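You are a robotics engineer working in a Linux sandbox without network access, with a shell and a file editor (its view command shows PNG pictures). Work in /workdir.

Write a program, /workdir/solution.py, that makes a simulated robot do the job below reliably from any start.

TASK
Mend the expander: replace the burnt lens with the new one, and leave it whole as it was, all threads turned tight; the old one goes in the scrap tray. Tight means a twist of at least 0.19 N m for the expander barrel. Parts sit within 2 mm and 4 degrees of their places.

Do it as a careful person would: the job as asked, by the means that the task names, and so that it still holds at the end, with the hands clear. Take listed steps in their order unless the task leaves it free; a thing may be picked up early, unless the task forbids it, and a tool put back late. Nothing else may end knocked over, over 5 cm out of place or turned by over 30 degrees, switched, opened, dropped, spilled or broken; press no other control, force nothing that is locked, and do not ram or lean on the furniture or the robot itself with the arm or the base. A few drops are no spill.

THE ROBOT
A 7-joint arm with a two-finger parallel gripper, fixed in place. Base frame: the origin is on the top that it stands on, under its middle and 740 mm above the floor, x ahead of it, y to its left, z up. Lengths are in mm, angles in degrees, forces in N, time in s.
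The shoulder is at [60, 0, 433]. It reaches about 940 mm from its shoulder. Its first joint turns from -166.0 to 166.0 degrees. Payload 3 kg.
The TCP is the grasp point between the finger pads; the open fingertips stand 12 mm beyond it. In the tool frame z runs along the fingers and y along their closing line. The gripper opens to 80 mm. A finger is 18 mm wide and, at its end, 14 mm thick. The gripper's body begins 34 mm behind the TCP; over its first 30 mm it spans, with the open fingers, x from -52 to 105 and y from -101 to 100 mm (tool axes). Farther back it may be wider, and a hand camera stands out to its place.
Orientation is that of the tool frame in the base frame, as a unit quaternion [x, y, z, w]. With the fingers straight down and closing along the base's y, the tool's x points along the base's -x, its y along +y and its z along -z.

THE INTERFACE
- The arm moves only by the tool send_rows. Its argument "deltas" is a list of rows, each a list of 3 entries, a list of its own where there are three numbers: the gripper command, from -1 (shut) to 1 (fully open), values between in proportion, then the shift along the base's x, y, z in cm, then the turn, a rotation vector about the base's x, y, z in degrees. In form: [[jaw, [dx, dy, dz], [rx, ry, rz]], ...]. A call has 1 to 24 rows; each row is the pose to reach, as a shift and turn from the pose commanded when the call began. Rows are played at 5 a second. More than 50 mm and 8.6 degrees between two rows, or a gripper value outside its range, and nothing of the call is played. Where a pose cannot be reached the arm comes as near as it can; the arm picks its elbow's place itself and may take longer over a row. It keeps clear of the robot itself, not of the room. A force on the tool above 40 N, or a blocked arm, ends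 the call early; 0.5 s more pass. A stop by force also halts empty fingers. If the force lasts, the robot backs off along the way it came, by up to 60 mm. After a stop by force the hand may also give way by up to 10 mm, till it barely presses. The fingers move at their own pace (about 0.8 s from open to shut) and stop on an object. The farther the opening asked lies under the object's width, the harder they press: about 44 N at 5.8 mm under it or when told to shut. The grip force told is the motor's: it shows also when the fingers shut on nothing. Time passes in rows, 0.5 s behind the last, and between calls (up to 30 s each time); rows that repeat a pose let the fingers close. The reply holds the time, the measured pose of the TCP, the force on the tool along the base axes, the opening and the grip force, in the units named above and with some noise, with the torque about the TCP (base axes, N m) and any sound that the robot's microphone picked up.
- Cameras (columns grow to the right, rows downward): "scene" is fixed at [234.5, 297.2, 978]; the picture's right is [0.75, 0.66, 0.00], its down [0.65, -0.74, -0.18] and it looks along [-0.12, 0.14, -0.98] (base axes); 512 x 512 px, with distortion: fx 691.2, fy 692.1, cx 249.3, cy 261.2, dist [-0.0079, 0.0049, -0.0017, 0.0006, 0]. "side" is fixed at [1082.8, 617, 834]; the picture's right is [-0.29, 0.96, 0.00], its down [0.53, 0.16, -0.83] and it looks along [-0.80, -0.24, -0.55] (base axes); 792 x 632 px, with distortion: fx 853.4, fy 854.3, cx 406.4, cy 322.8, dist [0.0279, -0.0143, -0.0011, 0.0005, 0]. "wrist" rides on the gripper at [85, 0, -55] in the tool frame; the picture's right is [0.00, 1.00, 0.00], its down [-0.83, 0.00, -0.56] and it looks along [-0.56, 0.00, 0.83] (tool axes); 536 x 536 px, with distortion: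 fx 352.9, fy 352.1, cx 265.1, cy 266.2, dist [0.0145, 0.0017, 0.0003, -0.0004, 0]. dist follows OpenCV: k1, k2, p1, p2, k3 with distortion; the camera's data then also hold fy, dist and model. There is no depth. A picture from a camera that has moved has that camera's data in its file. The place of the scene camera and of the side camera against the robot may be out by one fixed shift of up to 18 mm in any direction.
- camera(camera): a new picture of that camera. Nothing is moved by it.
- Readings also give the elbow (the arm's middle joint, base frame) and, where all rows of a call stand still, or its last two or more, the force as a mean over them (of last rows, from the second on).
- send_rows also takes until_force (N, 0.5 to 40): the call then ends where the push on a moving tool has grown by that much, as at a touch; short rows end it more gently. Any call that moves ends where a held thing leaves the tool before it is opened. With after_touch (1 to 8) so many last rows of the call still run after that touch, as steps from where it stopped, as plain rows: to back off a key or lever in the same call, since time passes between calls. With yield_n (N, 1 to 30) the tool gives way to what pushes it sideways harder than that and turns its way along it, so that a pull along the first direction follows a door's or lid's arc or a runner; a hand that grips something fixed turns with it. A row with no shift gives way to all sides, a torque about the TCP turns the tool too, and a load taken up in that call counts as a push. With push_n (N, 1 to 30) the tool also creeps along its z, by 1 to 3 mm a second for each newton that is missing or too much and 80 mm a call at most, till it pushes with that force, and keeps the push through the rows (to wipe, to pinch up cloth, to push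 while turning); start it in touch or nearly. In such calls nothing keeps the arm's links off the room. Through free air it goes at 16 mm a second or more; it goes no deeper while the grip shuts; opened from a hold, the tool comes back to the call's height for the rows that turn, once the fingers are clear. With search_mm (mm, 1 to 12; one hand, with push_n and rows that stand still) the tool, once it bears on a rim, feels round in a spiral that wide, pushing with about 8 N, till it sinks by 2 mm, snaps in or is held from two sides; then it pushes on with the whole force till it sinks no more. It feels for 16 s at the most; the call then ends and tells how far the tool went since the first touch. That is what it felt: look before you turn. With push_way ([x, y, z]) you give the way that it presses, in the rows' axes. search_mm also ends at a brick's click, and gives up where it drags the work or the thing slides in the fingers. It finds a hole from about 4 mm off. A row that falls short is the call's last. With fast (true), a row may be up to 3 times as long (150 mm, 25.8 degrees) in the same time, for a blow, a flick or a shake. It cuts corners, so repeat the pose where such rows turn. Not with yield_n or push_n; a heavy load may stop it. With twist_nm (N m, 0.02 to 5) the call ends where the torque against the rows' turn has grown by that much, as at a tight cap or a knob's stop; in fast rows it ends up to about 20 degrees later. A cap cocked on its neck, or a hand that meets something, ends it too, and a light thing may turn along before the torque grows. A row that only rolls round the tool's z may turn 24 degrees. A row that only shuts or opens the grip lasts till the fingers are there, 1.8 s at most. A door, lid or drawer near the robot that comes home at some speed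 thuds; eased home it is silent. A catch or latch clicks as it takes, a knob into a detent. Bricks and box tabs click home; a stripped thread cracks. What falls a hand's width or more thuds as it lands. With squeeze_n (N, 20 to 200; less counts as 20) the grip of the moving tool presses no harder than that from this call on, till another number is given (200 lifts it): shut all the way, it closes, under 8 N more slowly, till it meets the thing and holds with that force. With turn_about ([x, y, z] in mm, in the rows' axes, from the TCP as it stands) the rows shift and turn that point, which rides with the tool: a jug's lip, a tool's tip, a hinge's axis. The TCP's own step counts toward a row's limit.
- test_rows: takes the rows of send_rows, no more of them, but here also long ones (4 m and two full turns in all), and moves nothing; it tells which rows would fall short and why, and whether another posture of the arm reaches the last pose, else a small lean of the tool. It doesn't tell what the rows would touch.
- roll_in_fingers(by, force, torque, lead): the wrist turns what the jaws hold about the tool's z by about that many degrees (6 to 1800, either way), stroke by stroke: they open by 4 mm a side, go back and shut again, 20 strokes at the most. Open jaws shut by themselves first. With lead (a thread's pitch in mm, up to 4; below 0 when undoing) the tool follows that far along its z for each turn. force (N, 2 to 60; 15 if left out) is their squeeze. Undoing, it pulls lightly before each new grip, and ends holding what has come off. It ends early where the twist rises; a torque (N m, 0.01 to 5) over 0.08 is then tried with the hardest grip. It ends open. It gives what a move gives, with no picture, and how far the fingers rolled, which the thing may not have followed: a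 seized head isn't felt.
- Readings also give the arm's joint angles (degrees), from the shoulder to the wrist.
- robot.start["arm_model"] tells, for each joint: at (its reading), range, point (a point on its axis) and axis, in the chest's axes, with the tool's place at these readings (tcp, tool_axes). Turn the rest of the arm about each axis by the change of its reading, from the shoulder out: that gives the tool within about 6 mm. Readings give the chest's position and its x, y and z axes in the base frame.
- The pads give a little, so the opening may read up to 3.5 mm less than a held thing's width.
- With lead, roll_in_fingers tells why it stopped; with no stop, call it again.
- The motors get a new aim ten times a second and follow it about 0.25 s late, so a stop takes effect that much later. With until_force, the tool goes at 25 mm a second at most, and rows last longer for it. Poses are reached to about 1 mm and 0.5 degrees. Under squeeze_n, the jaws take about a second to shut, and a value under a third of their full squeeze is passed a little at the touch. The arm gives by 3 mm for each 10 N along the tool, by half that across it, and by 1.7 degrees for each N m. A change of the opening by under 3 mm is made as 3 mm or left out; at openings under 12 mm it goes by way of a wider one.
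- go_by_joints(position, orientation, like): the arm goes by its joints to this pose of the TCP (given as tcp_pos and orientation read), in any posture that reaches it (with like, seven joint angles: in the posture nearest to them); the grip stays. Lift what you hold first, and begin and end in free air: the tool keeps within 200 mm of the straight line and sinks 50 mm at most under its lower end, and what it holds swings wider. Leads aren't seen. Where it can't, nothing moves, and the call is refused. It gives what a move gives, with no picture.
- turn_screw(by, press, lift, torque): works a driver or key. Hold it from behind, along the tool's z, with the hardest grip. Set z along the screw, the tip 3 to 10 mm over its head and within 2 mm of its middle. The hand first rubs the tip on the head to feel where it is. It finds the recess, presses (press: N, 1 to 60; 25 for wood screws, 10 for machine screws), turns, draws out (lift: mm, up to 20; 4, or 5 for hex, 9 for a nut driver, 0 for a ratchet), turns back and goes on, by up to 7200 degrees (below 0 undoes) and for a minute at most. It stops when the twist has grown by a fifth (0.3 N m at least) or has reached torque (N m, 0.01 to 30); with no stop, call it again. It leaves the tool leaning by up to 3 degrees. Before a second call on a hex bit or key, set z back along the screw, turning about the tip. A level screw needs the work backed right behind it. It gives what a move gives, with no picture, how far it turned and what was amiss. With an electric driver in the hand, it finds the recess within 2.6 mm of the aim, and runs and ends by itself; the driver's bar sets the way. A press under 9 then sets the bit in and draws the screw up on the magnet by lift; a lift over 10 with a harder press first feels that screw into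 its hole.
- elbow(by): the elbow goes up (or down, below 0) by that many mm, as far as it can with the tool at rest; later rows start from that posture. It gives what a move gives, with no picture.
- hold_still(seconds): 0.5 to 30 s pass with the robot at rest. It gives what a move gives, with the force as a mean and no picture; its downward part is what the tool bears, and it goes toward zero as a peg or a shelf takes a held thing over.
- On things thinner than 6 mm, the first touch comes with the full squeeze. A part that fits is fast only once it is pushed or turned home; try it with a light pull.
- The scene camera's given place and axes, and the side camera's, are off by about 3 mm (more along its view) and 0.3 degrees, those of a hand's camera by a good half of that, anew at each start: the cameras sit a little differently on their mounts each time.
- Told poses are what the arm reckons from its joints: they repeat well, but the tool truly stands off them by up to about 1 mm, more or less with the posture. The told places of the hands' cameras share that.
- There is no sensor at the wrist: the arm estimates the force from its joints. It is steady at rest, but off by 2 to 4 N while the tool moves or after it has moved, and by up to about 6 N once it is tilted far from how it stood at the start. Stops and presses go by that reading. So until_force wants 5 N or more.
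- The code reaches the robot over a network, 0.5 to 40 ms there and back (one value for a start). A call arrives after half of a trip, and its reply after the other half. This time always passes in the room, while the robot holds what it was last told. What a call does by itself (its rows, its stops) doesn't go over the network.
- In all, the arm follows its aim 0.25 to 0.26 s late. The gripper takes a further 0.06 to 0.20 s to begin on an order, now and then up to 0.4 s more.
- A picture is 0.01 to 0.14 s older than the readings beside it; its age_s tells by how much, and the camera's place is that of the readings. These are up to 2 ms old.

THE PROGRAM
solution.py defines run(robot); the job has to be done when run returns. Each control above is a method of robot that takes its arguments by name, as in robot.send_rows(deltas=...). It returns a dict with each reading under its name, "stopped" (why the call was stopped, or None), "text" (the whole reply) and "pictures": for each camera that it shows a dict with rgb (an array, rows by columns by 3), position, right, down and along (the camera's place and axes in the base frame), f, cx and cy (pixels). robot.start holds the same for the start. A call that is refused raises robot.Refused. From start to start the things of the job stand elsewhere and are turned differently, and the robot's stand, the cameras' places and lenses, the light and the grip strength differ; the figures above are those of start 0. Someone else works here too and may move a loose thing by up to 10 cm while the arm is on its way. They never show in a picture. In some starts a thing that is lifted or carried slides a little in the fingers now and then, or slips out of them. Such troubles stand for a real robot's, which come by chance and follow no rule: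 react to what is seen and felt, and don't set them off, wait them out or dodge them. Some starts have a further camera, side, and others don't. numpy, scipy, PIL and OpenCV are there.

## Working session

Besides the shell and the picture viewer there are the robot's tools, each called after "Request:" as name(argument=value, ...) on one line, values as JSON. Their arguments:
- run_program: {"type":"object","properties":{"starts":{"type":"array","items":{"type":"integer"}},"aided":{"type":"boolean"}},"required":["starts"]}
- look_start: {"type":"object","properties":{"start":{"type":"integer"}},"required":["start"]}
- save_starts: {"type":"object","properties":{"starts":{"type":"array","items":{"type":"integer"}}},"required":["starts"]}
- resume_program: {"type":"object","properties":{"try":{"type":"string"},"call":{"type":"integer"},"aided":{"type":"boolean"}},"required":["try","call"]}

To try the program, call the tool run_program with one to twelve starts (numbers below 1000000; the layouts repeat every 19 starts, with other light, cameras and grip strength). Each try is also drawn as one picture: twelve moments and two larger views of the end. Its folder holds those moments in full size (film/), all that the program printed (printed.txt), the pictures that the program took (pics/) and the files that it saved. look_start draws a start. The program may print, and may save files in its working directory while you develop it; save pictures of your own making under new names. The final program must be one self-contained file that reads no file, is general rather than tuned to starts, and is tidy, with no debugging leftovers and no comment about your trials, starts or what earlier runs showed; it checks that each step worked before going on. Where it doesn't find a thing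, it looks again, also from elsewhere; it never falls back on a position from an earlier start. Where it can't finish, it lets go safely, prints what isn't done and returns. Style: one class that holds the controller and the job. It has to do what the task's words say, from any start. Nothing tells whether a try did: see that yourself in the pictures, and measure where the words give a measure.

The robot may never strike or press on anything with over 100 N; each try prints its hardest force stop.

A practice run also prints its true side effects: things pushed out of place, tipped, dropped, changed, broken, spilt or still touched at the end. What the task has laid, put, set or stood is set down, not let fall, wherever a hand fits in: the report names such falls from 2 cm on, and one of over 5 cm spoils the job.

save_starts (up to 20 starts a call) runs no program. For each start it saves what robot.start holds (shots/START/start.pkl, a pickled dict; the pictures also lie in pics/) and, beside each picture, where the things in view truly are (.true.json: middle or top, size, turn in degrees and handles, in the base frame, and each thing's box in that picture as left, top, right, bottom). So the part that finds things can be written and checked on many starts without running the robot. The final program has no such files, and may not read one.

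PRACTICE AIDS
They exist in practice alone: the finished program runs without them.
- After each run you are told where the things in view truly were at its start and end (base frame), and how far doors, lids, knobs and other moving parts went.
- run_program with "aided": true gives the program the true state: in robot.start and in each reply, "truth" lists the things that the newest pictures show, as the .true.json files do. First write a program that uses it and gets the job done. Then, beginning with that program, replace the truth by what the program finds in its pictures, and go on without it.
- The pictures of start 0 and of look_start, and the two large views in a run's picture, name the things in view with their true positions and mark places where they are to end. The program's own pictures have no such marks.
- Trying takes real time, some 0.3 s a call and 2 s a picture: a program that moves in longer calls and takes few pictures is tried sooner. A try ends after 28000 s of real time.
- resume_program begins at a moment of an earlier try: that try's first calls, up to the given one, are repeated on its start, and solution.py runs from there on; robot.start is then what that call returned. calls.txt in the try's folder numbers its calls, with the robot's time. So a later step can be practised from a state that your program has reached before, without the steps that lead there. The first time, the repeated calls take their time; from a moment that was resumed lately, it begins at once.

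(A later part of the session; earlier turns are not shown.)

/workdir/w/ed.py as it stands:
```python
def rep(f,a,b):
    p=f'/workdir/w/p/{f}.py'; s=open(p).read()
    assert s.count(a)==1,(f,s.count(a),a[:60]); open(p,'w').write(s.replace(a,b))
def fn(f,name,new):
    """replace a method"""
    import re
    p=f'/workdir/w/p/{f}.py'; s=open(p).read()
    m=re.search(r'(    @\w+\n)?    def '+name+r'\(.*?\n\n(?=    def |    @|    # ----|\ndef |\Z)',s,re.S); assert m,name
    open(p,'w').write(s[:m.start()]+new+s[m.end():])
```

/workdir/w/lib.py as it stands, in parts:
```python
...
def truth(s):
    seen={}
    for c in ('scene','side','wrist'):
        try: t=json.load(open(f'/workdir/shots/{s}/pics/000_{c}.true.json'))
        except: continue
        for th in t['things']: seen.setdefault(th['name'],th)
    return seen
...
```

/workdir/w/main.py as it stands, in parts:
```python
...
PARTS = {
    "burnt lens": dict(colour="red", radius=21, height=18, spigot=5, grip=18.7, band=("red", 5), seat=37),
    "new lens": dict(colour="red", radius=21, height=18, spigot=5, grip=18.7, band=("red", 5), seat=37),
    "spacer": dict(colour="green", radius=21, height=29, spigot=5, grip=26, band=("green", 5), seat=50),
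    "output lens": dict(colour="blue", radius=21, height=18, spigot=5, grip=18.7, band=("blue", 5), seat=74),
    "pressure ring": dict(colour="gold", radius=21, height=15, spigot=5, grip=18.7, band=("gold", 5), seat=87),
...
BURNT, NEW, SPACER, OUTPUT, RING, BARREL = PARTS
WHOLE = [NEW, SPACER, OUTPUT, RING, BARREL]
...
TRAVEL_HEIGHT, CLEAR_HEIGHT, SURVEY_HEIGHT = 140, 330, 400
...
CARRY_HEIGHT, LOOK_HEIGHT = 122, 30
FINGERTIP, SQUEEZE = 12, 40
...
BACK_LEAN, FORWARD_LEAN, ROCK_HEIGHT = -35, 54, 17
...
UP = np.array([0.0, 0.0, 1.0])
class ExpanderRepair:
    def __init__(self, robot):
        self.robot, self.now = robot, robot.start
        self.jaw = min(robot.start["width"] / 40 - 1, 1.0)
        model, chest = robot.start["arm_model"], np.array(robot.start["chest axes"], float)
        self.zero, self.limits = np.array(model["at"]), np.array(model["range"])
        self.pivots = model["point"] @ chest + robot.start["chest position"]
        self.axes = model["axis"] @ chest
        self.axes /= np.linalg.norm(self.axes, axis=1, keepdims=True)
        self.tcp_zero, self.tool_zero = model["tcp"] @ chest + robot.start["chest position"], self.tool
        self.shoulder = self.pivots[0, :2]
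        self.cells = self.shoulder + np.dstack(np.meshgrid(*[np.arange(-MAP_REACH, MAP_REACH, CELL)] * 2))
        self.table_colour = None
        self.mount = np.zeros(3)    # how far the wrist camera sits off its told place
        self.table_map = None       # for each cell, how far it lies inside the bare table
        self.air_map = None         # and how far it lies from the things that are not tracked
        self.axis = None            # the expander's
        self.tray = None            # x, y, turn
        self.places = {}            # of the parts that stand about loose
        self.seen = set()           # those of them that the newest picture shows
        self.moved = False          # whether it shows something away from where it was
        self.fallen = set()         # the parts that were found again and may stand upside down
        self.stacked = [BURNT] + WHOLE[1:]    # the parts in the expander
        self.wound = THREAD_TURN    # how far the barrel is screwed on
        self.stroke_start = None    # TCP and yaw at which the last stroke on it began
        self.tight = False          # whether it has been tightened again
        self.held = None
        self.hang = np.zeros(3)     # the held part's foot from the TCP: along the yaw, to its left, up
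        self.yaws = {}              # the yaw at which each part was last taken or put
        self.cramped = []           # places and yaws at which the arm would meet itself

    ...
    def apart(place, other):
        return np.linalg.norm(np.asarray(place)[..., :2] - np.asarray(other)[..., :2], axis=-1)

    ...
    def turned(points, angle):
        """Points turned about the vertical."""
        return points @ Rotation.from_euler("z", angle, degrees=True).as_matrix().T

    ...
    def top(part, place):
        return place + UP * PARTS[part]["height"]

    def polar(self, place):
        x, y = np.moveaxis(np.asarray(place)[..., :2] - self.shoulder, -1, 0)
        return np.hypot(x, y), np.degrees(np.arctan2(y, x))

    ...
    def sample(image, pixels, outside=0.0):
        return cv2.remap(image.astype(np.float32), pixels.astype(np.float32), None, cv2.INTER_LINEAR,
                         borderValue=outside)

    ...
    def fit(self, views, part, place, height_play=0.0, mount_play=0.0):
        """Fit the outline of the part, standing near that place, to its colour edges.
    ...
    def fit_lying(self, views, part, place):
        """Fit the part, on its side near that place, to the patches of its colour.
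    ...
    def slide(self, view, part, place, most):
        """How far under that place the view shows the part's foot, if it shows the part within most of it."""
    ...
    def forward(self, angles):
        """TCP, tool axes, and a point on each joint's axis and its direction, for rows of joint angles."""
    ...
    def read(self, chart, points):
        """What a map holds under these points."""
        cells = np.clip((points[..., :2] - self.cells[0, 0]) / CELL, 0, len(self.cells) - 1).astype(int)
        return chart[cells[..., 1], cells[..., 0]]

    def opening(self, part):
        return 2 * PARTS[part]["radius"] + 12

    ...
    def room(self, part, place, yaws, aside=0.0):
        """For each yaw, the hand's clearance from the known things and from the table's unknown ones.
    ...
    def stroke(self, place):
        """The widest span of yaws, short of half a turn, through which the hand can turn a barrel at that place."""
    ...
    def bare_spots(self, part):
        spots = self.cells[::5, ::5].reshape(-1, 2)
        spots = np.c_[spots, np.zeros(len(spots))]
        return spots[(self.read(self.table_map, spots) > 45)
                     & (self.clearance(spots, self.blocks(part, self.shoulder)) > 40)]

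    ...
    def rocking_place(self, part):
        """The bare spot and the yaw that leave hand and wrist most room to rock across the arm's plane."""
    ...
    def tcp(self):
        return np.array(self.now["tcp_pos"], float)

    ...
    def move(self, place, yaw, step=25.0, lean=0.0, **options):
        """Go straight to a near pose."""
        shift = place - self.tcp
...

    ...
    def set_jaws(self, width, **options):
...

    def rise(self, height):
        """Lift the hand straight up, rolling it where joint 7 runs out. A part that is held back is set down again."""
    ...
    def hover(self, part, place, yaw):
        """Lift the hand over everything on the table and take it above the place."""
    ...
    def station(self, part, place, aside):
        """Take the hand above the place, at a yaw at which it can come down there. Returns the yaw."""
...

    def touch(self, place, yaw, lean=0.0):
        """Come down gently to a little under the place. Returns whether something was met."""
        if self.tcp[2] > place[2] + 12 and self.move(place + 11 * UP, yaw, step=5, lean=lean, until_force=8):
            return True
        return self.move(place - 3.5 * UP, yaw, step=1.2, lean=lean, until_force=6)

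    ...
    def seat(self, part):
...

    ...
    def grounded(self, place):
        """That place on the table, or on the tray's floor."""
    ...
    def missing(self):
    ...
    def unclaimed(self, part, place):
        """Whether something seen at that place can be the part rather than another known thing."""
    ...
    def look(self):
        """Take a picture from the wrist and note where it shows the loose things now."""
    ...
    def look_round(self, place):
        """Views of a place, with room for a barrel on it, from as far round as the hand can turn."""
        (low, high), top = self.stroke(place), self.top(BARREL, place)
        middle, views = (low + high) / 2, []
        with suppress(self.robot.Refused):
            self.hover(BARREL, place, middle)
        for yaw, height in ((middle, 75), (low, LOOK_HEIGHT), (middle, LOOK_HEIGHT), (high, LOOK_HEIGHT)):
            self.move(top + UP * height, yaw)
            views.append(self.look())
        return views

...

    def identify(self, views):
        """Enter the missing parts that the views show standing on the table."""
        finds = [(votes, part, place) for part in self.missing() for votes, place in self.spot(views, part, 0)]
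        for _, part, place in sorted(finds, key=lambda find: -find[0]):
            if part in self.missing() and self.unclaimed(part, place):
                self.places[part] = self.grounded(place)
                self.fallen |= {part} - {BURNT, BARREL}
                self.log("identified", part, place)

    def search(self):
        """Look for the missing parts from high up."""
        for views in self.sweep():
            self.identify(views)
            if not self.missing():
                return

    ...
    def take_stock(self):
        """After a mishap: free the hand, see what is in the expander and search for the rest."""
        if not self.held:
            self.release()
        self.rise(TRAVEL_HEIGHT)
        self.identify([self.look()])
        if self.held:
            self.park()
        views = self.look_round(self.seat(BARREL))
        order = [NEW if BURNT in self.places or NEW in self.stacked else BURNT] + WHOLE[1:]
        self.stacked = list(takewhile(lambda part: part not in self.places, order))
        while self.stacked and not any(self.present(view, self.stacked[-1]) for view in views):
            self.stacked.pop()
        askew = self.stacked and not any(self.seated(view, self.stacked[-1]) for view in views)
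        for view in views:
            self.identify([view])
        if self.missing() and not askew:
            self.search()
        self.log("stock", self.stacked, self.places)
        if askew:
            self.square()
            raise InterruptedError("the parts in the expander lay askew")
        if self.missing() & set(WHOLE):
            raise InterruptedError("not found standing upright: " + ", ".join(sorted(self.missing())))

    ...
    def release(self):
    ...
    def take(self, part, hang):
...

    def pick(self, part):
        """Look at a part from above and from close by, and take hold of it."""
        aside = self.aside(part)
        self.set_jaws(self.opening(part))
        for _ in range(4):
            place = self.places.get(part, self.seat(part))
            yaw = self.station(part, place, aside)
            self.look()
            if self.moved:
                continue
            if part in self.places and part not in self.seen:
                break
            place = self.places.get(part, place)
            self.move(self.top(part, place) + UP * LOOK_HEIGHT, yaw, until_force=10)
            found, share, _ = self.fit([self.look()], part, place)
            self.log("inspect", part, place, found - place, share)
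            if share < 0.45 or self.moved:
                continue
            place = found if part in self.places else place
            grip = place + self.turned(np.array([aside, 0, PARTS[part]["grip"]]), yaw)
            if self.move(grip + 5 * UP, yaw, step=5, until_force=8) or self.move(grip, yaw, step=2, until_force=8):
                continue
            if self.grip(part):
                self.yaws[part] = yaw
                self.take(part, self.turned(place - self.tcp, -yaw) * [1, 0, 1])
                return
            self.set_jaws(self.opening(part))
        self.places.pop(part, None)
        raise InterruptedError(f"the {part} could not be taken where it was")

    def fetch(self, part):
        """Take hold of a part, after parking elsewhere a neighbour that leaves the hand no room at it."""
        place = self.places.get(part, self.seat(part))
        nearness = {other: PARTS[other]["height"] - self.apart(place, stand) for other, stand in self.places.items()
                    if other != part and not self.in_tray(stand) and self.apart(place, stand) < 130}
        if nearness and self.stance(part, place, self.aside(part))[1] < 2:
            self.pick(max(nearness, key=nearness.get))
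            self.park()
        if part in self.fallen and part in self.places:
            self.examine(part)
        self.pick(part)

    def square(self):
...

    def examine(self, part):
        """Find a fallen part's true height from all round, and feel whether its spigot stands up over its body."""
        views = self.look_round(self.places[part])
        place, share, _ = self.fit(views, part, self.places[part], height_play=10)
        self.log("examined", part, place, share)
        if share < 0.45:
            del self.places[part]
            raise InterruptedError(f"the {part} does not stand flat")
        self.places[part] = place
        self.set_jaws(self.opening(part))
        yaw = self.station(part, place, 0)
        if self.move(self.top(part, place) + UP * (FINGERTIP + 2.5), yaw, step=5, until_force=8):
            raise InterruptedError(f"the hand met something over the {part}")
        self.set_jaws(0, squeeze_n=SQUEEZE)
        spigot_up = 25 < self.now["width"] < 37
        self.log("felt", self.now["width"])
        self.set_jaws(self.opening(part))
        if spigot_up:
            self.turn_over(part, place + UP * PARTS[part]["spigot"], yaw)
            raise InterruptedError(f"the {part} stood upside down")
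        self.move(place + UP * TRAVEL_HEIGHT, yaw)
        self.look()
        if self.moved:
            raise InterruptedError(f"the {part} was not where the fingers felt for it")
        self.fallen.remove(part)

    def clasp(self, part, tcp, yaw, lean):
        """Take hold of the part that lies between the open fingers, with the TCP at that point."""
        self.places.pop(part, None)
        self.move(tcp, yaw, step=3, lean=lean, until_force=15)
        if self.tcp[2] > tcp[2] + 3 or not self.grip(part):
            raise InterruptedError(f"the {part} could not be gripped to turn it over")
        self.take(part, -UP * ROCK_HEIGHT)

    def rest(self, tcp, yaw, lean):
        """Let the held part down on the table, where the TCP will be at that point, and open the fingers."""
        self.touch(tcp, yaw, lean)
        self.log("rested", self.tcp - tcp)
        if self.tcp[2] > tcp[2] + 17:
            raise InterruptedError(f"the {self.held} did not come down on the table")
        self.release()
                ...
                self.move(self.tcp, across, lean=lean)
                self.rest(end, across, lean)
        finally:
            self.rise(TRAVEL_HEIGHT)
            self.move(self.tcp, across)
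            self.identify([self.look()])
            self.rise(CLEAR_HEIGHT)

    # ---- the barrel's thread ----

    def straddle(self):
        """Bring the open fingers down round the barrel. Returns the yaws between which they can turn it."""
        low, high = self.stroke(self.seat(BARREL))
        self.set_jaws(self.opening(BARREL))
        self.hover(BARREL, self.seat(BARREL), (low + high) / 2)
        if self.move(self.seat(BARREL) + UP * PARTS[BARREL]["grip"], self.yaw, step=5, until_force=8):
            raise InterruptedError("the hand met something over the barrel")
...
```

```bash
cd /workdir/w; python3 - <<'E'
from ed import *
# finding
fn('6find','identify','''    def identify(self, views, spot):
        """Enter the missing parts that this way of spotting finds on the table."""
        finds = [(votes, part, place) for part in self.missing() for votes, place in spot(views, part, 0)]
        for _, part, place in sorted(finds, key=lambda find: -find[0]):
            if part in self.missing() and self.unclaimed(part, place):
                self.places[part] = self.grounded(place)
                self.fallen.add(part)
                self.log("identified", part, place, spot.__name__)

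''')
rep('6find','''            self.identify(views)
            if not''','''            self.identify(views, self.spot)
            self.identify(views, self.spot_lying)
            if not''')
rep('6find','self.identify([self.look()])','self.identify([self.look()], self.spot)')
rep('6find','self.identify([view])','self.identify([view], self.spot)')
rep('6find','"not found standing upright: "','"not found: "')
rep('6find','(low, high), top = self.stroke(place), self.top(BARREL, place)','(low, high), top = self.stroke(place + 45 * UP), self.top(BARREL, place)')
rep('0head','self.fallen = set()         # the parts that were found again and may stand upside down','self.fallen = set()         # the parts that were found again and may not be on their foot')

fn('7job','pick','''    def pick(self, part):
        """Look at a part from above and from close by, and take hold of it. A new try is made from another side."""
        if part in self.fallen and part in self.places:
            self.examine(part)
        aside = self.aside(part)
        self.set_jaws(self.opening(part))
        for _ in range(5):
            place = self.places.get(part, self.seat(part))
            yaw = self.station(part, place, aside)
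            self.look()
            if self.moved:
                continue
            place = self.places.get(part, place)
            self.move(self.top(part, place) + UP * LOOK_HEIGHT, yaw, until_force=10)
            found, share, _ = self.fit([self.look()], part, place)
            self.log("inspect", part, place, found - place, share)
            if self.moved:
                continue
            place = found if part in self.places else place
            grip = place + self.turned(np.array([aside, 0, PARTS[part]["grip"]]), yaw)
            if share > 0.45 and self.descend(grip, yaw):
                if self.grip(part):
                    self.yaws[part] = yaw
                    self.take(part, self.turned(place - self.tcp, -yaw) * [1, 0, 1])
                    return
                self.set_jaws(self.opening(part))
            self.yaws[part] = yaw + 100
        self.places.pop(part, None)
        raise InterruptedError(f"the {part} could not be taken where it was")

''')
rep('5move','''    def touch(self''','''    def descend(self, place, yaw):
        """Come down to the place. Returns whether the hand got there without meeting anything."""
        return not (self.move(place + 5 * UP, yaw, step=5, until_force=8)
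                    or self.move(place, yaw, step=2, until_force=8))

    def touch(self''')
rep('7job','''        if part in self.fallen and part in self.places:
            self.examine(part)
        self.pick(part)
''','''        self.pick(part)
''')
s=open('p/7job.py').read()
i=s.index('    def examine(self'); j=s.index("    # ---- the barrel's thread")
s=s[:i]+'''    def examine(self, part):
        """Look at a fallen part from all round, and put it back on its foot if it is not."""
        views = self.look_round(self.places[part])
        place, share, _ = self.fit(views, part, self.places[part], height_play=10)
        self.log("examined", part, place, share)
        if share < 0.52:
            place, share, way = self.fit_lying(views, part, self.grounded(self.places.pop(part)))
            self.log("lying", place, share, way)
            if share < 0.4:
                raise InterruptedError(f"the {part} neither stands nor lies flat")
            self.stand_up(part, place, way)
            raise InterruptedError(f"the {part} lay on its side")
        if part == BARREL and all(self.slide(view, part, place, 5) is None for view in views):
            self.turn_over(part, place)
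            raise InterruptedError(f"the {part} stood upside down")
        if part in WHOLE[:-1] and self.spigot_up(part, place):
            self.turn_over(part, place + UP * PARTS[part]["spigot"])
            raise InterruptedError(f"the {part} stood upside down")
        self.fallen.remove(part)

    def spigot_up(self, part, place):
        """Feel whether the spigot stands up over the body of the part at that place."""
        self.places[part] = place
        self.set_jaws(self.opening(part))
        yaw = self.station(part, place, 0)
        if not self.descend(self.top(part, place) + UP * (FINGERTIP + 2.5), yaw):
            raise InterruptedError(f"the hand met something over the {part}")
        self.set_jaws(0, squeeze_n=SQUEEZE)
        felt = 25 < self.now["width"] < 37
        self.log("felt", self.now["width"])
        self.set_jaws(self.opening(part))
        self.move(place + UP * TRAVEL_HEIGHT, yaw)
        self.look()
        if self.moved:
            raise InterruptedError(f"the {part} was not where the fingers felt for it")
        return felt

    def clasp(self, part, tcp, yaw, lean=0.0):
        """Take hold of a part that is not on its foot, with the TCP at that point."""
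        self.places.pop(part, None)
        self.move(tcp, yaw, step=3, lean=lean, until_force=15)
        if self.tcp[2] > tcp[2] + 3 or not self.grip(part):
            raise InterruptedError(f"the {part} could not be gripped to turn it over")
        self.take(part, -UP * tcp[2])

    def rest(self, tcp, yaw, lean=0.0):
        """Let the held part down on the table, where the TCP will be at that point, and open the fingers."""
        self.touch(tcp, yaw, lean)
        self.log("rested", self.tcp - tcp)
        if self.tcp[2] > tcp[2] + 17:
            raise InterruptedError(f"the {self.held} did not come down on the table")
        self.release()

    def rocking_grips(self, part, spot, yaw):
        """The TCP's points near either end of the part lying at that spot, and their height when it stands."""
        height = max(ROCK_HEIGHT, PARTS[part]["height"] - 16)
        out = self.turned(np.array([height - PARTS[part]["height"] / 2, 0, 0]), yaw)
        return spot - out, spot + out, UP * height

    def rock(self, part, yaw, quarters):
        """For each quarter turn, grip the part with the hand leaning back and let it down leaning forward."""
        try:
            for start, end, lean in quarters:
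                self.clasp(part, start, yaw, BACK_LEAN)
                self.rise(np.hypot(start[2], end[2]) + 5)
                self.move(self.tcp, yaw, lean=lean)
                self.rest(end, yaw, lean)
        finally:
            self.rise(TRAVEL_HEIGHT)
            self.move(self.tcp, yaw)
            self.identify([self.look()], self.spot)
            self.rise(CLEAR_HEIGHT)

    def turn_over(self, part, place):
        """Take a part that stands upside down to where there is room, and rock it on its side and then on its foot."""
        spot, across = self.rocking_place(part)
        (foot, top, standing), on_side = self.rocking_grips(part, spot, across), UP * PARTS[part]["radius"]
        self.set_jaws(self.opening(part))
        self.clasp(part, place + standing - 2 * UP, self.station(part, place, 0))
        self.hover(part, foot, across)
        self.rest(foot + standing - 2 * UP, across)
        self.rock(part, across, [(foot + standing, foot + on_side, FORWARD_LEAN),
                                 (top + on_side, top + standing, FORWARD_LEAN - 10)])

    def stand_up(self, part, place, way):
        """Take a part that lies with its top that way to where there is room, and rock it on its foot."""
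        spot, across = self.rocking_place(part)
        (_, top, standing), on_side = self.rocking_grips(part, spot, across), UP * PARTS[part]["radius"]
        rooms = self.room(part, place + on_side - UP * PARTS[part]["grip"], way + np.array([0, 180]))[0]
        self.log("rooms", rooms)
        if rooms.max() < -8:
            raise InterruptedError(f"the hand has no room for the {part}")
        yaw = way + 180 * (rooms[0] < min(rooms[1], 2))
        self.set_jaws(self.opening(part))
        self.hover(part, place, yaw)
        self.clasp(part, place + on_side, yaw)
        self.hover(part, spot, across)
        self.rest(spot + on_side, across)
        self.rock(part, across, [(top + on_side, top + standing, FORWARD_LEAN - 10)])

'''+s[j:]
open('p/7job.py','w').write(s)
E
cat > drop3.py <<'E'

import random
NM = {'spacer': 'spacer tube', 'output lens': 'output lens', 'pressure ring': 'pressure ring', 'burnt lens': 'burnt lens', 'barrel': 'expander barrel', 'new lens': 'new lens'}
_carry = ExpanderRepair.carry; COUNT = [0]; AT = random.sample(range(1, 11), 2)
def carry(e, target):
    COUNT[0] += 1
    if COUNT[0] in AT:
        part = e.held; e.rise(CARRY_HEIGHT - e.hang[2])
        spots = e.bare_spots(part); spots = spots[(e.read(e.table_map, spots) > 80) & (abs(e.polar(spots)[0] - 400) < 65) & (e.apart(spots, e.axis) < 250)]
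        spot = random.choice(spots); yaw = e.polar(spot)[1] + random.choice([-90, 90])
        e.hover(part, spot, yaw); e.move(e.tcp - UP * random.uniform(0, 40), yaw, lean=random.uniform(40, 54)); e.release(); e.robot.hold_still(seconds=2)
        e.rise(170); e.move(e.tcp, yaw); e.robot.camera(camera='wrist'); t = e.robot.truth[NM[part]]; e.rise(CLEAR_HEIGHT)
        raise InterruptedError(f'HARNESS {part} {t["centre"]} {t["tilt"]}')
    return _carry(e, target)
ExpanderRepair.carry = carry
E
cd ..; sh w/build.sh; cat w/drop3.py >> solution.py; python3 -m py_compile solution.py; awk 'length>120{print FILENAME": "FNR": "length}' w/p/*.py; python3 -m pyflakes w/main.py 2>&1 | head
```

```text
python3.13: No module named pyflakes
```

Request:
run_program(starts=[0,1,2,4,5,7,9,12,13,14,16,17], aided=true)

```text
start 0: the program ran to its end; ended at 987 s after 603 calls; force stops 3, the hardest at 40 N; side effects: none; picture: runs/073_start0/film.png
truly, at the start (base frame, mm): new lens middle [234.0, 335.0, 9.0], turned 35.0 degrees; output lens middle [94.0, 302.0, 83.0], turned 45.0 degrees; pressure ring middle [94.0, 302.0, 95.0], turned 45.0 degrees; expander barrel middle [94.0, 302.0, 69.0], turned 45.0 degrees; exp scrap top [122.0, 473.0, 4.0], turned 52.0 degrees
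truly, at the end (base frame, mm): new lens middle [94.0, 302.0, 46.0], turned 39.0 degrees; output lens middle [94.0, 302.0, 83.0], turned 118.0 degrees; pressure ring middle [94.0, 302.0, 95.0], turned 61.0 degrees; expander barrel middle [94.0, 302.0, 69.0], turned 39.0 degrees; burnt lens middle [120.0, 474.0, 13.0], turned 1.0 degrees; exp scrap top [122.0, 473.0, 4.0], turned 52.0 degrees; scrap tray middle [122.0, 473.0, 13.0], turned 52.0 degrees; expander leaflet middle [-66.0, 603.0, 133.0], turned 42.0 degrees
  ! 61 send 91 row 2: the force on the tool passed its limit []
  ! 62 send 92 row 3: the force on the tool passed its limit []
  ! 63 send 92 row 1: the force on the tool passed its limit []
Taking stock: the output lens does not stand where it was put.
  ! 159 send 148 row 4: the held thing left the tool; the comm []
Taking stock: the spacer has slipped out of the fingers.
Taking stock: HARNESS burnt lens [232.0, 442.0, 9.0] 180.
Taking stock: the burnt lens does not stand where it was put.
Taking stock: the spacer stood upside down.
  ! 388 send 137  ['heard: thud']
Taking stock: HARNESS spacer [305.0, 250.0, 15.0] 0.
  ! 493 send 93 row 4: it sank and bears again, or is held fr ['the tool went since the first touch: [-0.1, 4.0, -4.7]']
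The expander is mended.

start 1: the program ran to its end; ended at 577 s after 365 calls; force stops 0; side effects: none; picture: runs/073_start1/film.png
truly, at the start (base frame, mm): new lens middle [30.0, -475.0, 9.0], turned 64.0 degrees; output lens middle [97.0, -280.0, 83.0], turned -90.0 degrees; pressure ring middle [97.0, -280.0, 95.0], turned -90.0 degrees; expander barrel middle [97.0, -280.0, 69.0], turned -90.0 degrees; exp scrap top [163.0, -451.0, 4.0], turned -103.0 degrees; scrap tray middle [163.0, -451.0, 13.0], turned -103.0 degrees; slotted post middle [207.0, -635.0, 55.0], turned -92.0 degrees; guard roof middle [62.0, -670.0, 16.0], turned -90.0 degrees; beam dump middle [207.0, -725.0, 18.0], turned -90.0 degrees
truly, at the end (base frame, mm): new lens middle [97.0, -280.0, 46.0], turned 64.0 degrees; spacer tube middle [97.0, -280.0, 65.0], turned -178.0 degrees; output lens middle [118.0, -395.0, 21.0], turned 25.0 degrees; pressure ring middle [-143.0, -356.0, 8.0], turned -1.0 degrees; expander barrel middle [-30.0, -289.0, 39.0], turned -94.0 degrees; burnt lens middle [175.0, -455.0, 13.0], turned 81.0 degrees; exp scrap top [175.0, -455.0, 4.0], turned -106.0 degrees; scrap tray middle [175.0, -455.0, 13.0], turned -106.0 degrees; slotted post middle [207.0, -635.0, 55.0], turned -92.0 degrees; guard roof middle [62.0, -670.0, 16.0], turned -90.0 degrees; expander leaflet middle [396.0, -194.0, 133.0], turned -93.0 degrees; beam dump middle [207.0, -725.0, 18.0], turned -90.0 degrees
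  ! 103 send 133  ['heard: thud']
Taking stock: HARNESS pressure ring [-143.0, -356.0, 8.0] 180.
  ! 138 send 133  ['heard: thud']
Taking stock: HARNESS output lens [117.0, -395.0, 21.0] 90.
Taking stock: the output lens could not be gripped to turn it over.
Taking stock: the hand has no room for the output lens.
Taking stock: the hand has no room for the output lens.
Taking stock: the hand has no room for the output lens.
Stopped: the hand has no room for the output lens.
Not done: the expander is not whole; the barrel has not been tightened.

start 2: the program ran to its end; ended at 584 s after 373 calls; force stops 2, the hardest at 40 N; side effects: none; picture: runs/073_start2/film.png
truly, at the start (base frame, mm): new lens middle [262.0, -25.0, 9.0], turned 94.0 degrees; output lens middle [280.0, 47.0, 83.0], turned 0.0 degrees; pressure ring middle [280.0, 47.0, 95.0], turned 0.0 degrees; expander barrel middle [280.0, 47.0, 69.0], turned 0.0 degrees; exp scrap top [495.0, 92.0, 4.0], turned -2.0 degrees; scrap tray middle [495.0, 92.0, 13.0], turned -2.0 degrees; slotted post middle [635.0, 157.0, 55.0], turned -2.0 degrees; guard roof middle [670.0, 12.0, 16.0], turned 0.0 degrees; beam dump middle [725.0, 157.0, 18.0], turned 0.0 degrees
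truly, at the end (base frame, mm): new lens middle [467.0, 47.0, 13.0], turned 112.0 degrees; spacer tube middle [450.0, -120.0, 15.0], turned -24.0 degrees; output lens middle [370.0, -120.0, 9.0], turned -64.0 degrees; pressure ring middle [300.0, -91.0, 8.0], turned 57.0 degrees; expander barrel middle [540.0, 282.0, 39.0], turned -32.0 degrees; burnt lens middle [499.0, 73.0, 13.0], turned 165.0 degrees; exp scrap top [492.0, 74.0, 4.0], turned 4.0 degrees; scrap tray middle [492.0, 74.0, 13.0], turned 4.0 degrees; expander leaflet middle [154.0, 345.0, 133.0], turned -7.0 degrees; slotted post middle [635.0, 157.0, 55.0], turned -2.0 degrees; guard roof middle [670.0, 12.0, 16.0], turned 0.0 degrees
  ! 89 send 91 row 3: the force on the tool passed its limit []
  ! 94 send 92 row 4: the force on the tool passed its limit []
Taking stock: HARNESS new lens [464.0, 69.0, 21.0] 41.
Taking stock: the new lens was not where the fingers felt for it.
Taking stock: the hand has no room for the new lens.
Taking stock: the hand has no room for the new lens.
Taking stock: the hand has no room for the new lens.
Stopped: the hand has no room for the new lens.
Not done: the new lens is not fitted; the expander is not whole; the barrel has not been tightened.

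start 4: the program ran to its end; ended at 412 s after 276 calls; force stops 0; side effects: none; picture: runs/073_start4/film.png
truly, at the start (base frame, mm): new lens middle [180.0, -280.0, 9.0], turned 153.0 degrees; output lens middle [97.0, -280.0, 83.0], turned -90.0 degrees; pressure ring middle [97.0, -280.0, 95.0], turned -90.0 degrees; expander barrel middle [97.0, -280.0, 69.0], turned -90.0 degrees; exp scrap top [175.0, -489.0, 4.0], turned -88.0 degrees; scrap tray middle [175.0, -489.0, 13.0], turned -88.0 degrees; slotted post middle [207.0, -635.0, 55.0], turned -92.0 degrees; expander leaflet middle [364.0, -250.0, 133.0], turned -95.0 degrees
truly, at the end (base frame, mm): new lens middle [180.0, -280.0, 9.0], turned 153.0 degrees; spacer tube middle [46.0, -395.0, 36.0], turned 78.0 degrees; output lens middle [140.0, -390.0, 9.0], turned -90.0 degrees; pressure ring middle [31.0, -389.0, 8.0], turned -93.0 degrees; expander barrel middle [-29.0, -269.0, 39.0], turned -104.0 degrees; burnt lens middle [97.0, -280.0, 46.0], turned -90.0 degrees; exp scrap top [175.0, -489.0, 4.0], turned -88.0 degrees; expander leaflet middle [364.0, -250.0, 133.0], turned -95.0 degrees; scrap tray middle [175.0, -489.0, 13.0], turned -88.0 degrees; slotted post middle [207.0, -635.0, 55.0], turned -92.0 degrees
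  ! 151 send 131  ['heard: thud']
Taking stock: HARNESS spacer [46.0, -395.0, 36.0] 90.
Taking stock: not found: spacer.
Taking stock: not found: spacer.
Taking stock: not found: spacer.
Stopped: not found: spacer.
Not done: the burnt lens is not in the scrap tray; the new lens is not fitted; the expander is not whole; the barrel has not been tightened.

start 5: the program ran to its end; ended at 489 s after 321 calls; force stops 0; side effects: none; picture: runs/073_start5/film.png
truly, at the start (base frame, mm): new lens middle [64.0, 331.0, 9.0], turned -2.0 degrees; output lens middle [129.0, 267.0, 83.0], turned 45.0 degrees; pressure ring middle [129.0, 267.0, 95.0], turned 45.0 degrees; expander barrel middle [129.0, 267.0, 69.0], turned 45.0 degrees; exp scrap top [282.0, 204.0, 4.0], turned -112.0 degrees; slotted post middle [303.0, 595.0, 55.0], turned 43.0 degrees; expander leaflet middle [-78.0, 444.0, 133.0], turned 54.0 degrees; beam dump middle [366.0, 659.0, 18.0], turned 45.0 degrees; guard roof middle [430.0, 518.0, 16.0], turned 45.0 degrees; scrap tray middle [282.0, 204.0, 13.0], turned -112.0 degrees
truly, at the end (base frame, mm): new lens middle [129.0, 266.0, 46.0], turned 112.0 degrees; spacer tube middle [52.0, 423.0, 15.0], turned 93.0 degrees; output lens middle [390.0, 300.0, 9.0], turned -4.0 degrees; pressure ring middle [320.0, 330.0, 8.0], turned 6.0 degrees; expander barrel middle [200.0, 550.0, 39.0], turned -3.0 degrees; burnt lens middle [281.0, 206.0, 13.0], turned 69.0 degrees; exp scrap top [282.0, 204.0, 4.0], turned -112.0 degrees; expander leaflet middle [-78.0, 444.0, 133.0], turned 55.0 degrees; slotted post middle [303.0, 595.0, 55.0], turned 43.0 degrees; scrap tray middle [282.0, 204.0, 13.0], turned -112.0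 degrees
  ! 181 send 118  ['heard: thud']
Taking stock: HARNESS spacer [167.0, 414.0, 15.0] 0.
  ! 294 send 134  ['heard: thud']
Taking stock: HARNESS spacer [52.0, 423.0, 15.0] 180.
Stopped: the hand has no room to turn.
Not done: the expander is not whole; the barrel has not been tightened.

start 7: the program ran to its end; ended at 1113 s after 672 calls; force stops 0; side effects: none; picture: runs/073_start7/film.png
truly, at the start (base frame, mm): new lens middle [347.0, -17.0, 9.0], turned 150.0 degrees; output lens middle [280.0, 97.0, 83.0], turned 0.0 degrees; pressure ring middle [280.0, 97.0, 95.0], turned 0.0 degrees; expander barrel middle [280.0, 97.0, 69.0], turned 0.0 degrees; exp scrap top [419.0, 124.0, 4.0], turned 118.0 degrees; scrap tray middle [419.0, 124.0, 13.0], turned 118.0 degrees; slotted post middle [635.0, 207.0, 55.0], turned -2.0 degrees; expander leaflet middle [304.0, 388.0, 133.0], turned 1.0 degrees; guard roof middle [670.0, 62.0, 16.0], turned 0.0 degrees; beam dump middle [725.0, 207.0, 18.0], turned 0.0 degrees
truly, at the end (base frame, mm): new lens middle [280.0, 97.0, 46.0], turned 12.0 degrees; output lens middle [280.0, 97.0, 83.0], turned -124.0 degrees; pressure ring middle [280.0, 97.0, 95.0], turned -12.0 degrees; expander barrel middle [280.0, 97.0, 69.0], turned -6.0 degrees; burnt lens middle [358.0, 224.0, 13.0], turned -87.0 degrees; exp scrap top [357.0, 225.0, 4.0], turned 73.0 degrees; scrap tray middle [357.0, 225.0, 13.0], turned 73.0 degrees; expander leaflet middle [304.0, 389.0, 133.0], turned 1.0 degrees; slotted post middle [635.0, 207.0, 55.0], turned -2.0 degrees
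  ! 85 send 169  ['heard: thud']
Taking stock: HARNESS barrel [541.0, -136.0, 27.0] 89.
Taking stock: HARNESS new lens [485.0, -79.0, 9.0] 180.
Taking stock: the new lens stood upside down.
  ! 381 go_b 140 the held thing left the tool; the commanded p ['heard: thud']
Taking stock: the output lens has slipped out of the fingers.
Taking stock: the output lens stood upside down.
Taking stock: the barrel lay on its side.
The expander is mended.

start 9: the program ran to its end; ended at 806 s after 520 calls; force stops 0; side effects: none; picture: runs/073_start9/film.png
truly, at the start (base frame, mm): new lens middle [261.0, 327.0, 9.0], turned 105.0 degrees; output lens middle [94.0, 302.0, 83.0], turned 45.0 degrees; pressure ring middle [94.0, 302.0, 95.0], turned 45.0 degrees; expander barrel middle [94.0, 302.0, 69.0], turned 45.0 degrees; exp scrap top [178.0, 454.0, 4.0], turned 27.0 degrees; guard roof middle [394.0, 553.0, 16.0], turned 45.0 degrees; scrap tray middle [178.0, 454.0, 13.0], turned 27.0 degrees; slotted post middle [267.0, 631.0, 55.0], turned 43.0 degrees; knurled nut middle [569.0, 586.0, 15.0], turned 45.0 degrees
truly, at the end (base frame, mm): new lens middle [94.0, 302.0, 46.0], turned 105.0 degrees; spacer tube middle [94.0, 302.0, 65.0], turned 19.0 degrees; output lens middle [94.0, 303.0, 83.0], turned -71.0 degrees; pressure ring middle [95.0, 303.0, 95.0], turned 19.0 degrees; expander barrel middle [188.0, 326.0, 27.0], turned -140.0 degrees; burnt lens middle [169.0, 465.0, 13.0], turned 38.0 degrees; exp scrap top [166.0, 471.0, 4.0], turned 29.0 degrees; scrap tray middle [166.0, 471.0, 13.0], turned 29.0 degrees; slotted post middle [267.0, 631.0, 55.0], turned 43.0 degrees; guard roof middle [394.0, 553.0, 16.0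], turned 45.0 degrees; expander leaflet middle [-140.0, 460.0, 133.0], turned 42.0 degrees; beam dump middle [331.0, 694.0, 18.0], turned 45.0 degrees
Taking stock: HARNESS output lens [302.0, 370.0, 9.0] 180.
Taking stock: the output lens stood upside down.
  ! 386 send 144  ['heard: thud']
Taking stock: HARNESS barrel [188.0, 326.0, 27.0] 90.
Taking stock: the barrel neither stands nor lies flat.
Taking stock: the barrel neither stands nor lies flat.
Taking stock: the barrel neither stands nor lies flat.
Stopped: the barrel neither stands nor lies flat.
Not done: the expander is not whole; the barrel has not been tightened.

start 12: the program ran to its end; ended at 370 s after 237 calls; force stops 0; side effects: none; picture: runs/073_start12/film.png
truly, at the start (base frame, mm): new lens middle [49.0, 349.0, 9.0], turned -9.0 degrees; output lens middle [153.0, 330.0, 83.0], turned 90.0 degrees; pressure ring middle [153.0, 330.0, 95.0], turned 90.0 degrees; expander barrel middle [153.0, 330.0, 69.0], turned 90.0 degrees; exp scrap top [129.0, 543.0, 4.0], turned 88.0 degrees; scrap tray middle [129.0, 543.0, 13.0], turned 88.0 degrees; slotted post middle [43.0, 685.0, 55.0], turned 88.0 degrees; guard roof middle [188.0, 720.0, 16.0], turned 90.0 degrees; expander leaflet middle [-131.0, 447.0, 133.0], turned 99.0 degrees
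truly, at the end (base frame, mm): new lens middle [153.0, 331.0, 46.0], turned -25.0 degrees; spacer tube middle [153.0, 331.0, 65.0], turned -110.0 degrees; output lens middle [-2.0, 385.0, 9.0], turned -117.0 degrees; pressure ring middle [290.0, 250.0, 8.0], turned 117.0 degrees; expander barrel middle [271.0, 380.0, 39.0], turned -168.0 degrees; burnt lens middle [130.0, 545.0, 13.0], turned 141.0 degrees; exp scrap top [129.0, 544.0, 4.0], turned 88.0 degrees; scrap tray middle [129.0, 544.0, 13.0], turned 88.0 degrees; expander leaflet middle [-132.0, 447.0, 133.0], turned 99.0 degrees; slotted post middle [43.0, 685.0, 55.0], turned 88.0 degrees; guard roof middle [188.0, 720.0, 16.0], turned 90.0 degrees
  ! 115 send 132  ['heard: thud']
Taking stock: HARNESS output lens [-2.0, 385.0, 9.0] 0.
  ! 144 send 142  ['heard: thud']
Taking stock: HARNESS spacer [80.0, 432.0, 15.0] 0.
Stopped: the hand has no room to turn.
Not done: the expander is not whole; the barrel has not been tightened.

start 13: the program ran to its end; ended at 729 s after 456 calls; force stops 0; side effects: none; picture: runs/073_start13/film.png
truly, at the start (base frame, mm): new lens middle [441.0, -29.0, 9.0], turned 178.0 degrees; output lens middle [280.0, 47.0, 83.0], turned 0.0 degrees; pressure ring middle [280.0, 47.0, 95.0], turned 0.0 degrees; expander barrel middle [280.0, 47.0, 69.0], turned 0.0 degrees; exp scrap top [401.0, 124.0, 4.0], turned -67.0 degrees; slotted post middle [635.0, 157.0, 55.0], turned -2.0 degrees; scrap tray middle [401.0, 124.0, 13.0], turned -67.0 degrees; expander leaflet middle [409.0, 341.0, 133.0], turned 6.0 degrees; guard roof middle [670.0, 12.0, 16.0], turned 0.0 degrees; beam dump middle [725.0, 157.0, 18.0], turned 0.0 degrees
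truly, at the end (base frame, mm): new lens middle [280.0, 46.0, 46.0], turned -180.0 degrees; output lens middle [280.0, 46.0, 83.0], turned 1.0 degrees; pressure ring middle [280.0, 47.0, 95.0], turned -12.0 degrees; expander barrel middle [280.0, 47.0, 69.0], turned 159.0 degrees; burnt lens middle [392.0, 133.0, 13.0], turned -7.0 degrees; exp scrap top [392.0, 132.0, 4.0], turned -65.0 degrees; scrap tray middle [392.0, 132.0, 13.0], turned -65.0 degrees; expander leaflet middle [409.0, 341.0, 133.0], turned 6.0 degrees; slotted post middle [635.0, 157.0, 55.0], turned -2.0 degrees
  ! 84 send 169  ['heard: thud']
Taking stock: HARNESS barrel [525.0, -39.0, 39.0] 180.
  ! 172 send 135  ['heard: thud']
Taking stock: HARNESS burnt lens [280.0, 47.0, 46.0] 0.
Taking stock: the barrel stood upside down.
The expander is mended.

start 14: the program ran to its end; ended at 310 s after 210 calls; force stops 0; side effects: exp barrel on the floor; picture: runs/073_start14/film.png
truly, at the start (base frame, mm): new lens middle [38.0, -449.0, 9.0], turned 152.0 degrees; output lens middle [97.0, -280.0, 83.0], turned -90.0 degrees; pressure ring middle [97.0, -280.0, 95.0], turned -90.0 degrees; expander barrel middle [97.0, -280.0, 69.0], turned -90.0 degrees; exp scrap top [206.0, -402.0, 4.0], turned -53.0 degrees; guard roof middle [62.0, -670.0, 16.0], turned -90.0 degrees
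truly, at the end (base frame, mm): new lens middle [38.0, -449.0, 9.0], turned 152.0 degrees; spacer tube middle [97.0, -280.0, 65.0], turned -90.0 degrees; output lens middle [97.0, -280.0, 83.0], turned -90.0 degrees; pressure ring middle [97.0, -280.0, 95.0], turned -90.0 degrees; expander barrel middle [-271.0, -482.0, -713.0], turned -77.0 degrees; burnt lens middle [97.0, -280.0, 46.0], turned -90.0 degrees; exp scrap top [206.0, -402.0, 4.0], turned -53.0 degrees; expander leaflet middle [403.0, -389.0, 133.0], turned -88.0 degrees; scrap tray middle [206.0, -402.0, 13.0], turned -53.0 degrees; slotted post middle [207.0, -635.0, 55.0], turned -92.0 degrees
  ! 85 send 159  ['heard: thud, thud']
Taking stock: HARNESS barrel [-271.0, -482.0, -713.0] 90.
Taking stock: not found: barrel.
Taking stock: not found: barrel.
Taking stock: not found: barrel.
Stopped: not found: barrel.
Not done: the burnt lens is not in the scrap tray; the new lens is not fitted; the expander is not whole; the barrel has not been tightened.

start 16: the program ran to its end; ended at 319 s after 209 calls; force stops 0; side effects: exp barrel on the floor; picture: runs/073_start16/film.png
truly, at the start (base frame, mm): new lens middle [27.0, -398.0, 9.0], turned -161.0 degrees; output lens middle [97.0, -280.0, 83.0], turned -90.0 degrees; pressure ring middle [97.0, -280.0, 95.0], turned -90.0 degrees; expander barrel middle [97.0, -280.0, 69.0], turned -90.0 degrees; exp scrap top [188.0, -436.0, 4.0], turned -84.0 degrees; expander leaflet middle [381.0, -274.0, 133.0], turned -84.0 degrees; scrap tray middle [188.0, -436.0, 13.0], turned -84.0 degrees; slotted post middle [207.0, -635.0, 55.0], turned -92.0 degrees
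truly, at the end (base frame, mm): new lens middle [27.0, -398.0, 9.0], turned -161.0 degrees; spacer tube middle [97.0, -280.0, 65.0], turned -90.0 degrees; output lens middle [97.0, -280.0, 83.0], turned -90.0 degrees; pressure ring middle [97.0, -280.0, 95.0], turned -90.0 degrees; expander barrel middle [-203.0, -424.0, -713.0], turned 132.0 degrees; burnt lens middle [97.0, -280.0, 46.0], turned -90.0 degrees; exp scrap top [188.0, -436.0, 4.0], turned -84.0 degrees; expander leaflet middle [381.0, -274.0, 133.0], turned -84.0 degrees; scrap tray middle [188.0, -436.0, 13.0], turned -84.0 degrees; slotted post middle [207.0, -635.0, 55.0], turned -92.0 degrees
  ! 84 send 147  ['heard: thud']
  ! 85 hold 147  ['heard: thud']
Taking stock: HARNESS barrel [-203.0, -424.0, -713.0] 90.
Taking stock: not found: barrel.
Taking stock: not found: barrel.
Taking stock: not found: barrel.
Stopped: not found: barrel.
Not done: the burnt lens is not in the scrap tray; the new lens is not fitted; the expander is not whole; the barrel has not been tightened.

start 17: the program ran to its end; ended at 554 s after 365 calls; force stops 0; side effects: exp spacer on the floor; picture: runs/073_start17/film.png
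truly, at the start (base frame, mm): new lens middle [186.0, -254.0, 9.0], turned 31.0 degrees; output lens middle [97.0, -280.0, 83.0], turned -90.0 degrees; pressure ring middle [97.0, -280.0, 95.0], turned -90.0 degrees; expander barrel middle [97.0, -280.0, 69.0], turned -90.0 degrees; exp scrap top [101.0, -466.0, 4.0], turned -60.0 degrees; scrap tray middle [101.0, -466.0, 13.0], turned -60.0 degrees; slotted post middle [207.0, -635.0, 55.0], turned -92.0 degrees; expander leaflet middle [355.0, -159.0, 133.0], turned -83.0 degrees
truly, at the end (base frame, mm): new lens middle [97.0, -280.0, 46.0], turned 31.0 degrees; output lens middle [181.0, -370.0, 9.0], turned 177.0 degrees; pressure ring middle [-29.0, -291.0, 8.0], turned -57.0 degrees; expander barrel middle [21.0, -477.0, 27.0], turned -109.0 degrees; burnt lens middle [120.0, -461.0, 13.0], turned 144.0 degrees; exp scrap top [121.0, -463.0, 4.0], turned -67.0 degrees; scrap tray middle [121.0, -463.0, 13.0], turned -67.0 degrees; slotted post middle [207.0, -635.0, 55.0], turned -92.0 degrees; expander leaflet middle [355.0, -159.0, 133.0], turned -83.0 degrees
Taking stock: HARNESS barrel [21.0, -477.0, 27.0] 90.
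  ! 240 send 147  ['heard: thud, thud']
Taking stock: HARNESS spacer [-60.0, -359.0, 15.0] 0.
Taking stock: not found: spacer.
Taking stock: not found: spacer.
Taking stock: not found: spacer.
Stopped: not found: spacer.
Not done: the expander is not whole; the barrel has not been tightened.
```

```bash
cd /workdir && ls w/p && wc -l w/p/* && cat w/final.sh w/build.sh w/ed.py
```

```text
0head.py
1geo.py
2see.py
3arm.py
4room.py
5move.py
6find.py
7job.py
   78 w/p/0head.py
   38 w/p/1geo.py
  190 w/p/2see.py
   31 w/p/3arm.py
  140 w/p/4room.py
  129 w/p/5move.py
  150 w/p/6find.py
  410 w/p/7job.py
 1166 total
cd /workdir; cat w/p/*.py | grep -v '^ *self\.log(' > solution.py; python3 -m py_compile solution.py; cp solution.py w/final.py
cd /workdir; cat w/p/*.py > w/main.py; cat w/main.py w/dev.py > solution.py; python3 -m py_compile solution.py
def rep(f,a,b):
    p=f'/workdir/w/p/{f}.py'; s=open(p).read()
    assert s.count(a)==1,(f,s.count(a),a[:60]); open(p,'w').write(s.replace(a,b))
def fn(f,name,new):
    """replace a method"""
    import re
    p=f'/workdir/w/p/{f}.py'; s=open(p).read()
    m=re.search(r'(    @\w+\n)?    def '+name+r'\(.*?\n\n(?=    def |    @|    # ----|\ndef |\Z)',s,re.S); assert m,name
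    open(p,'w').write(s[:m.start()]+new+s[m.end():])
```

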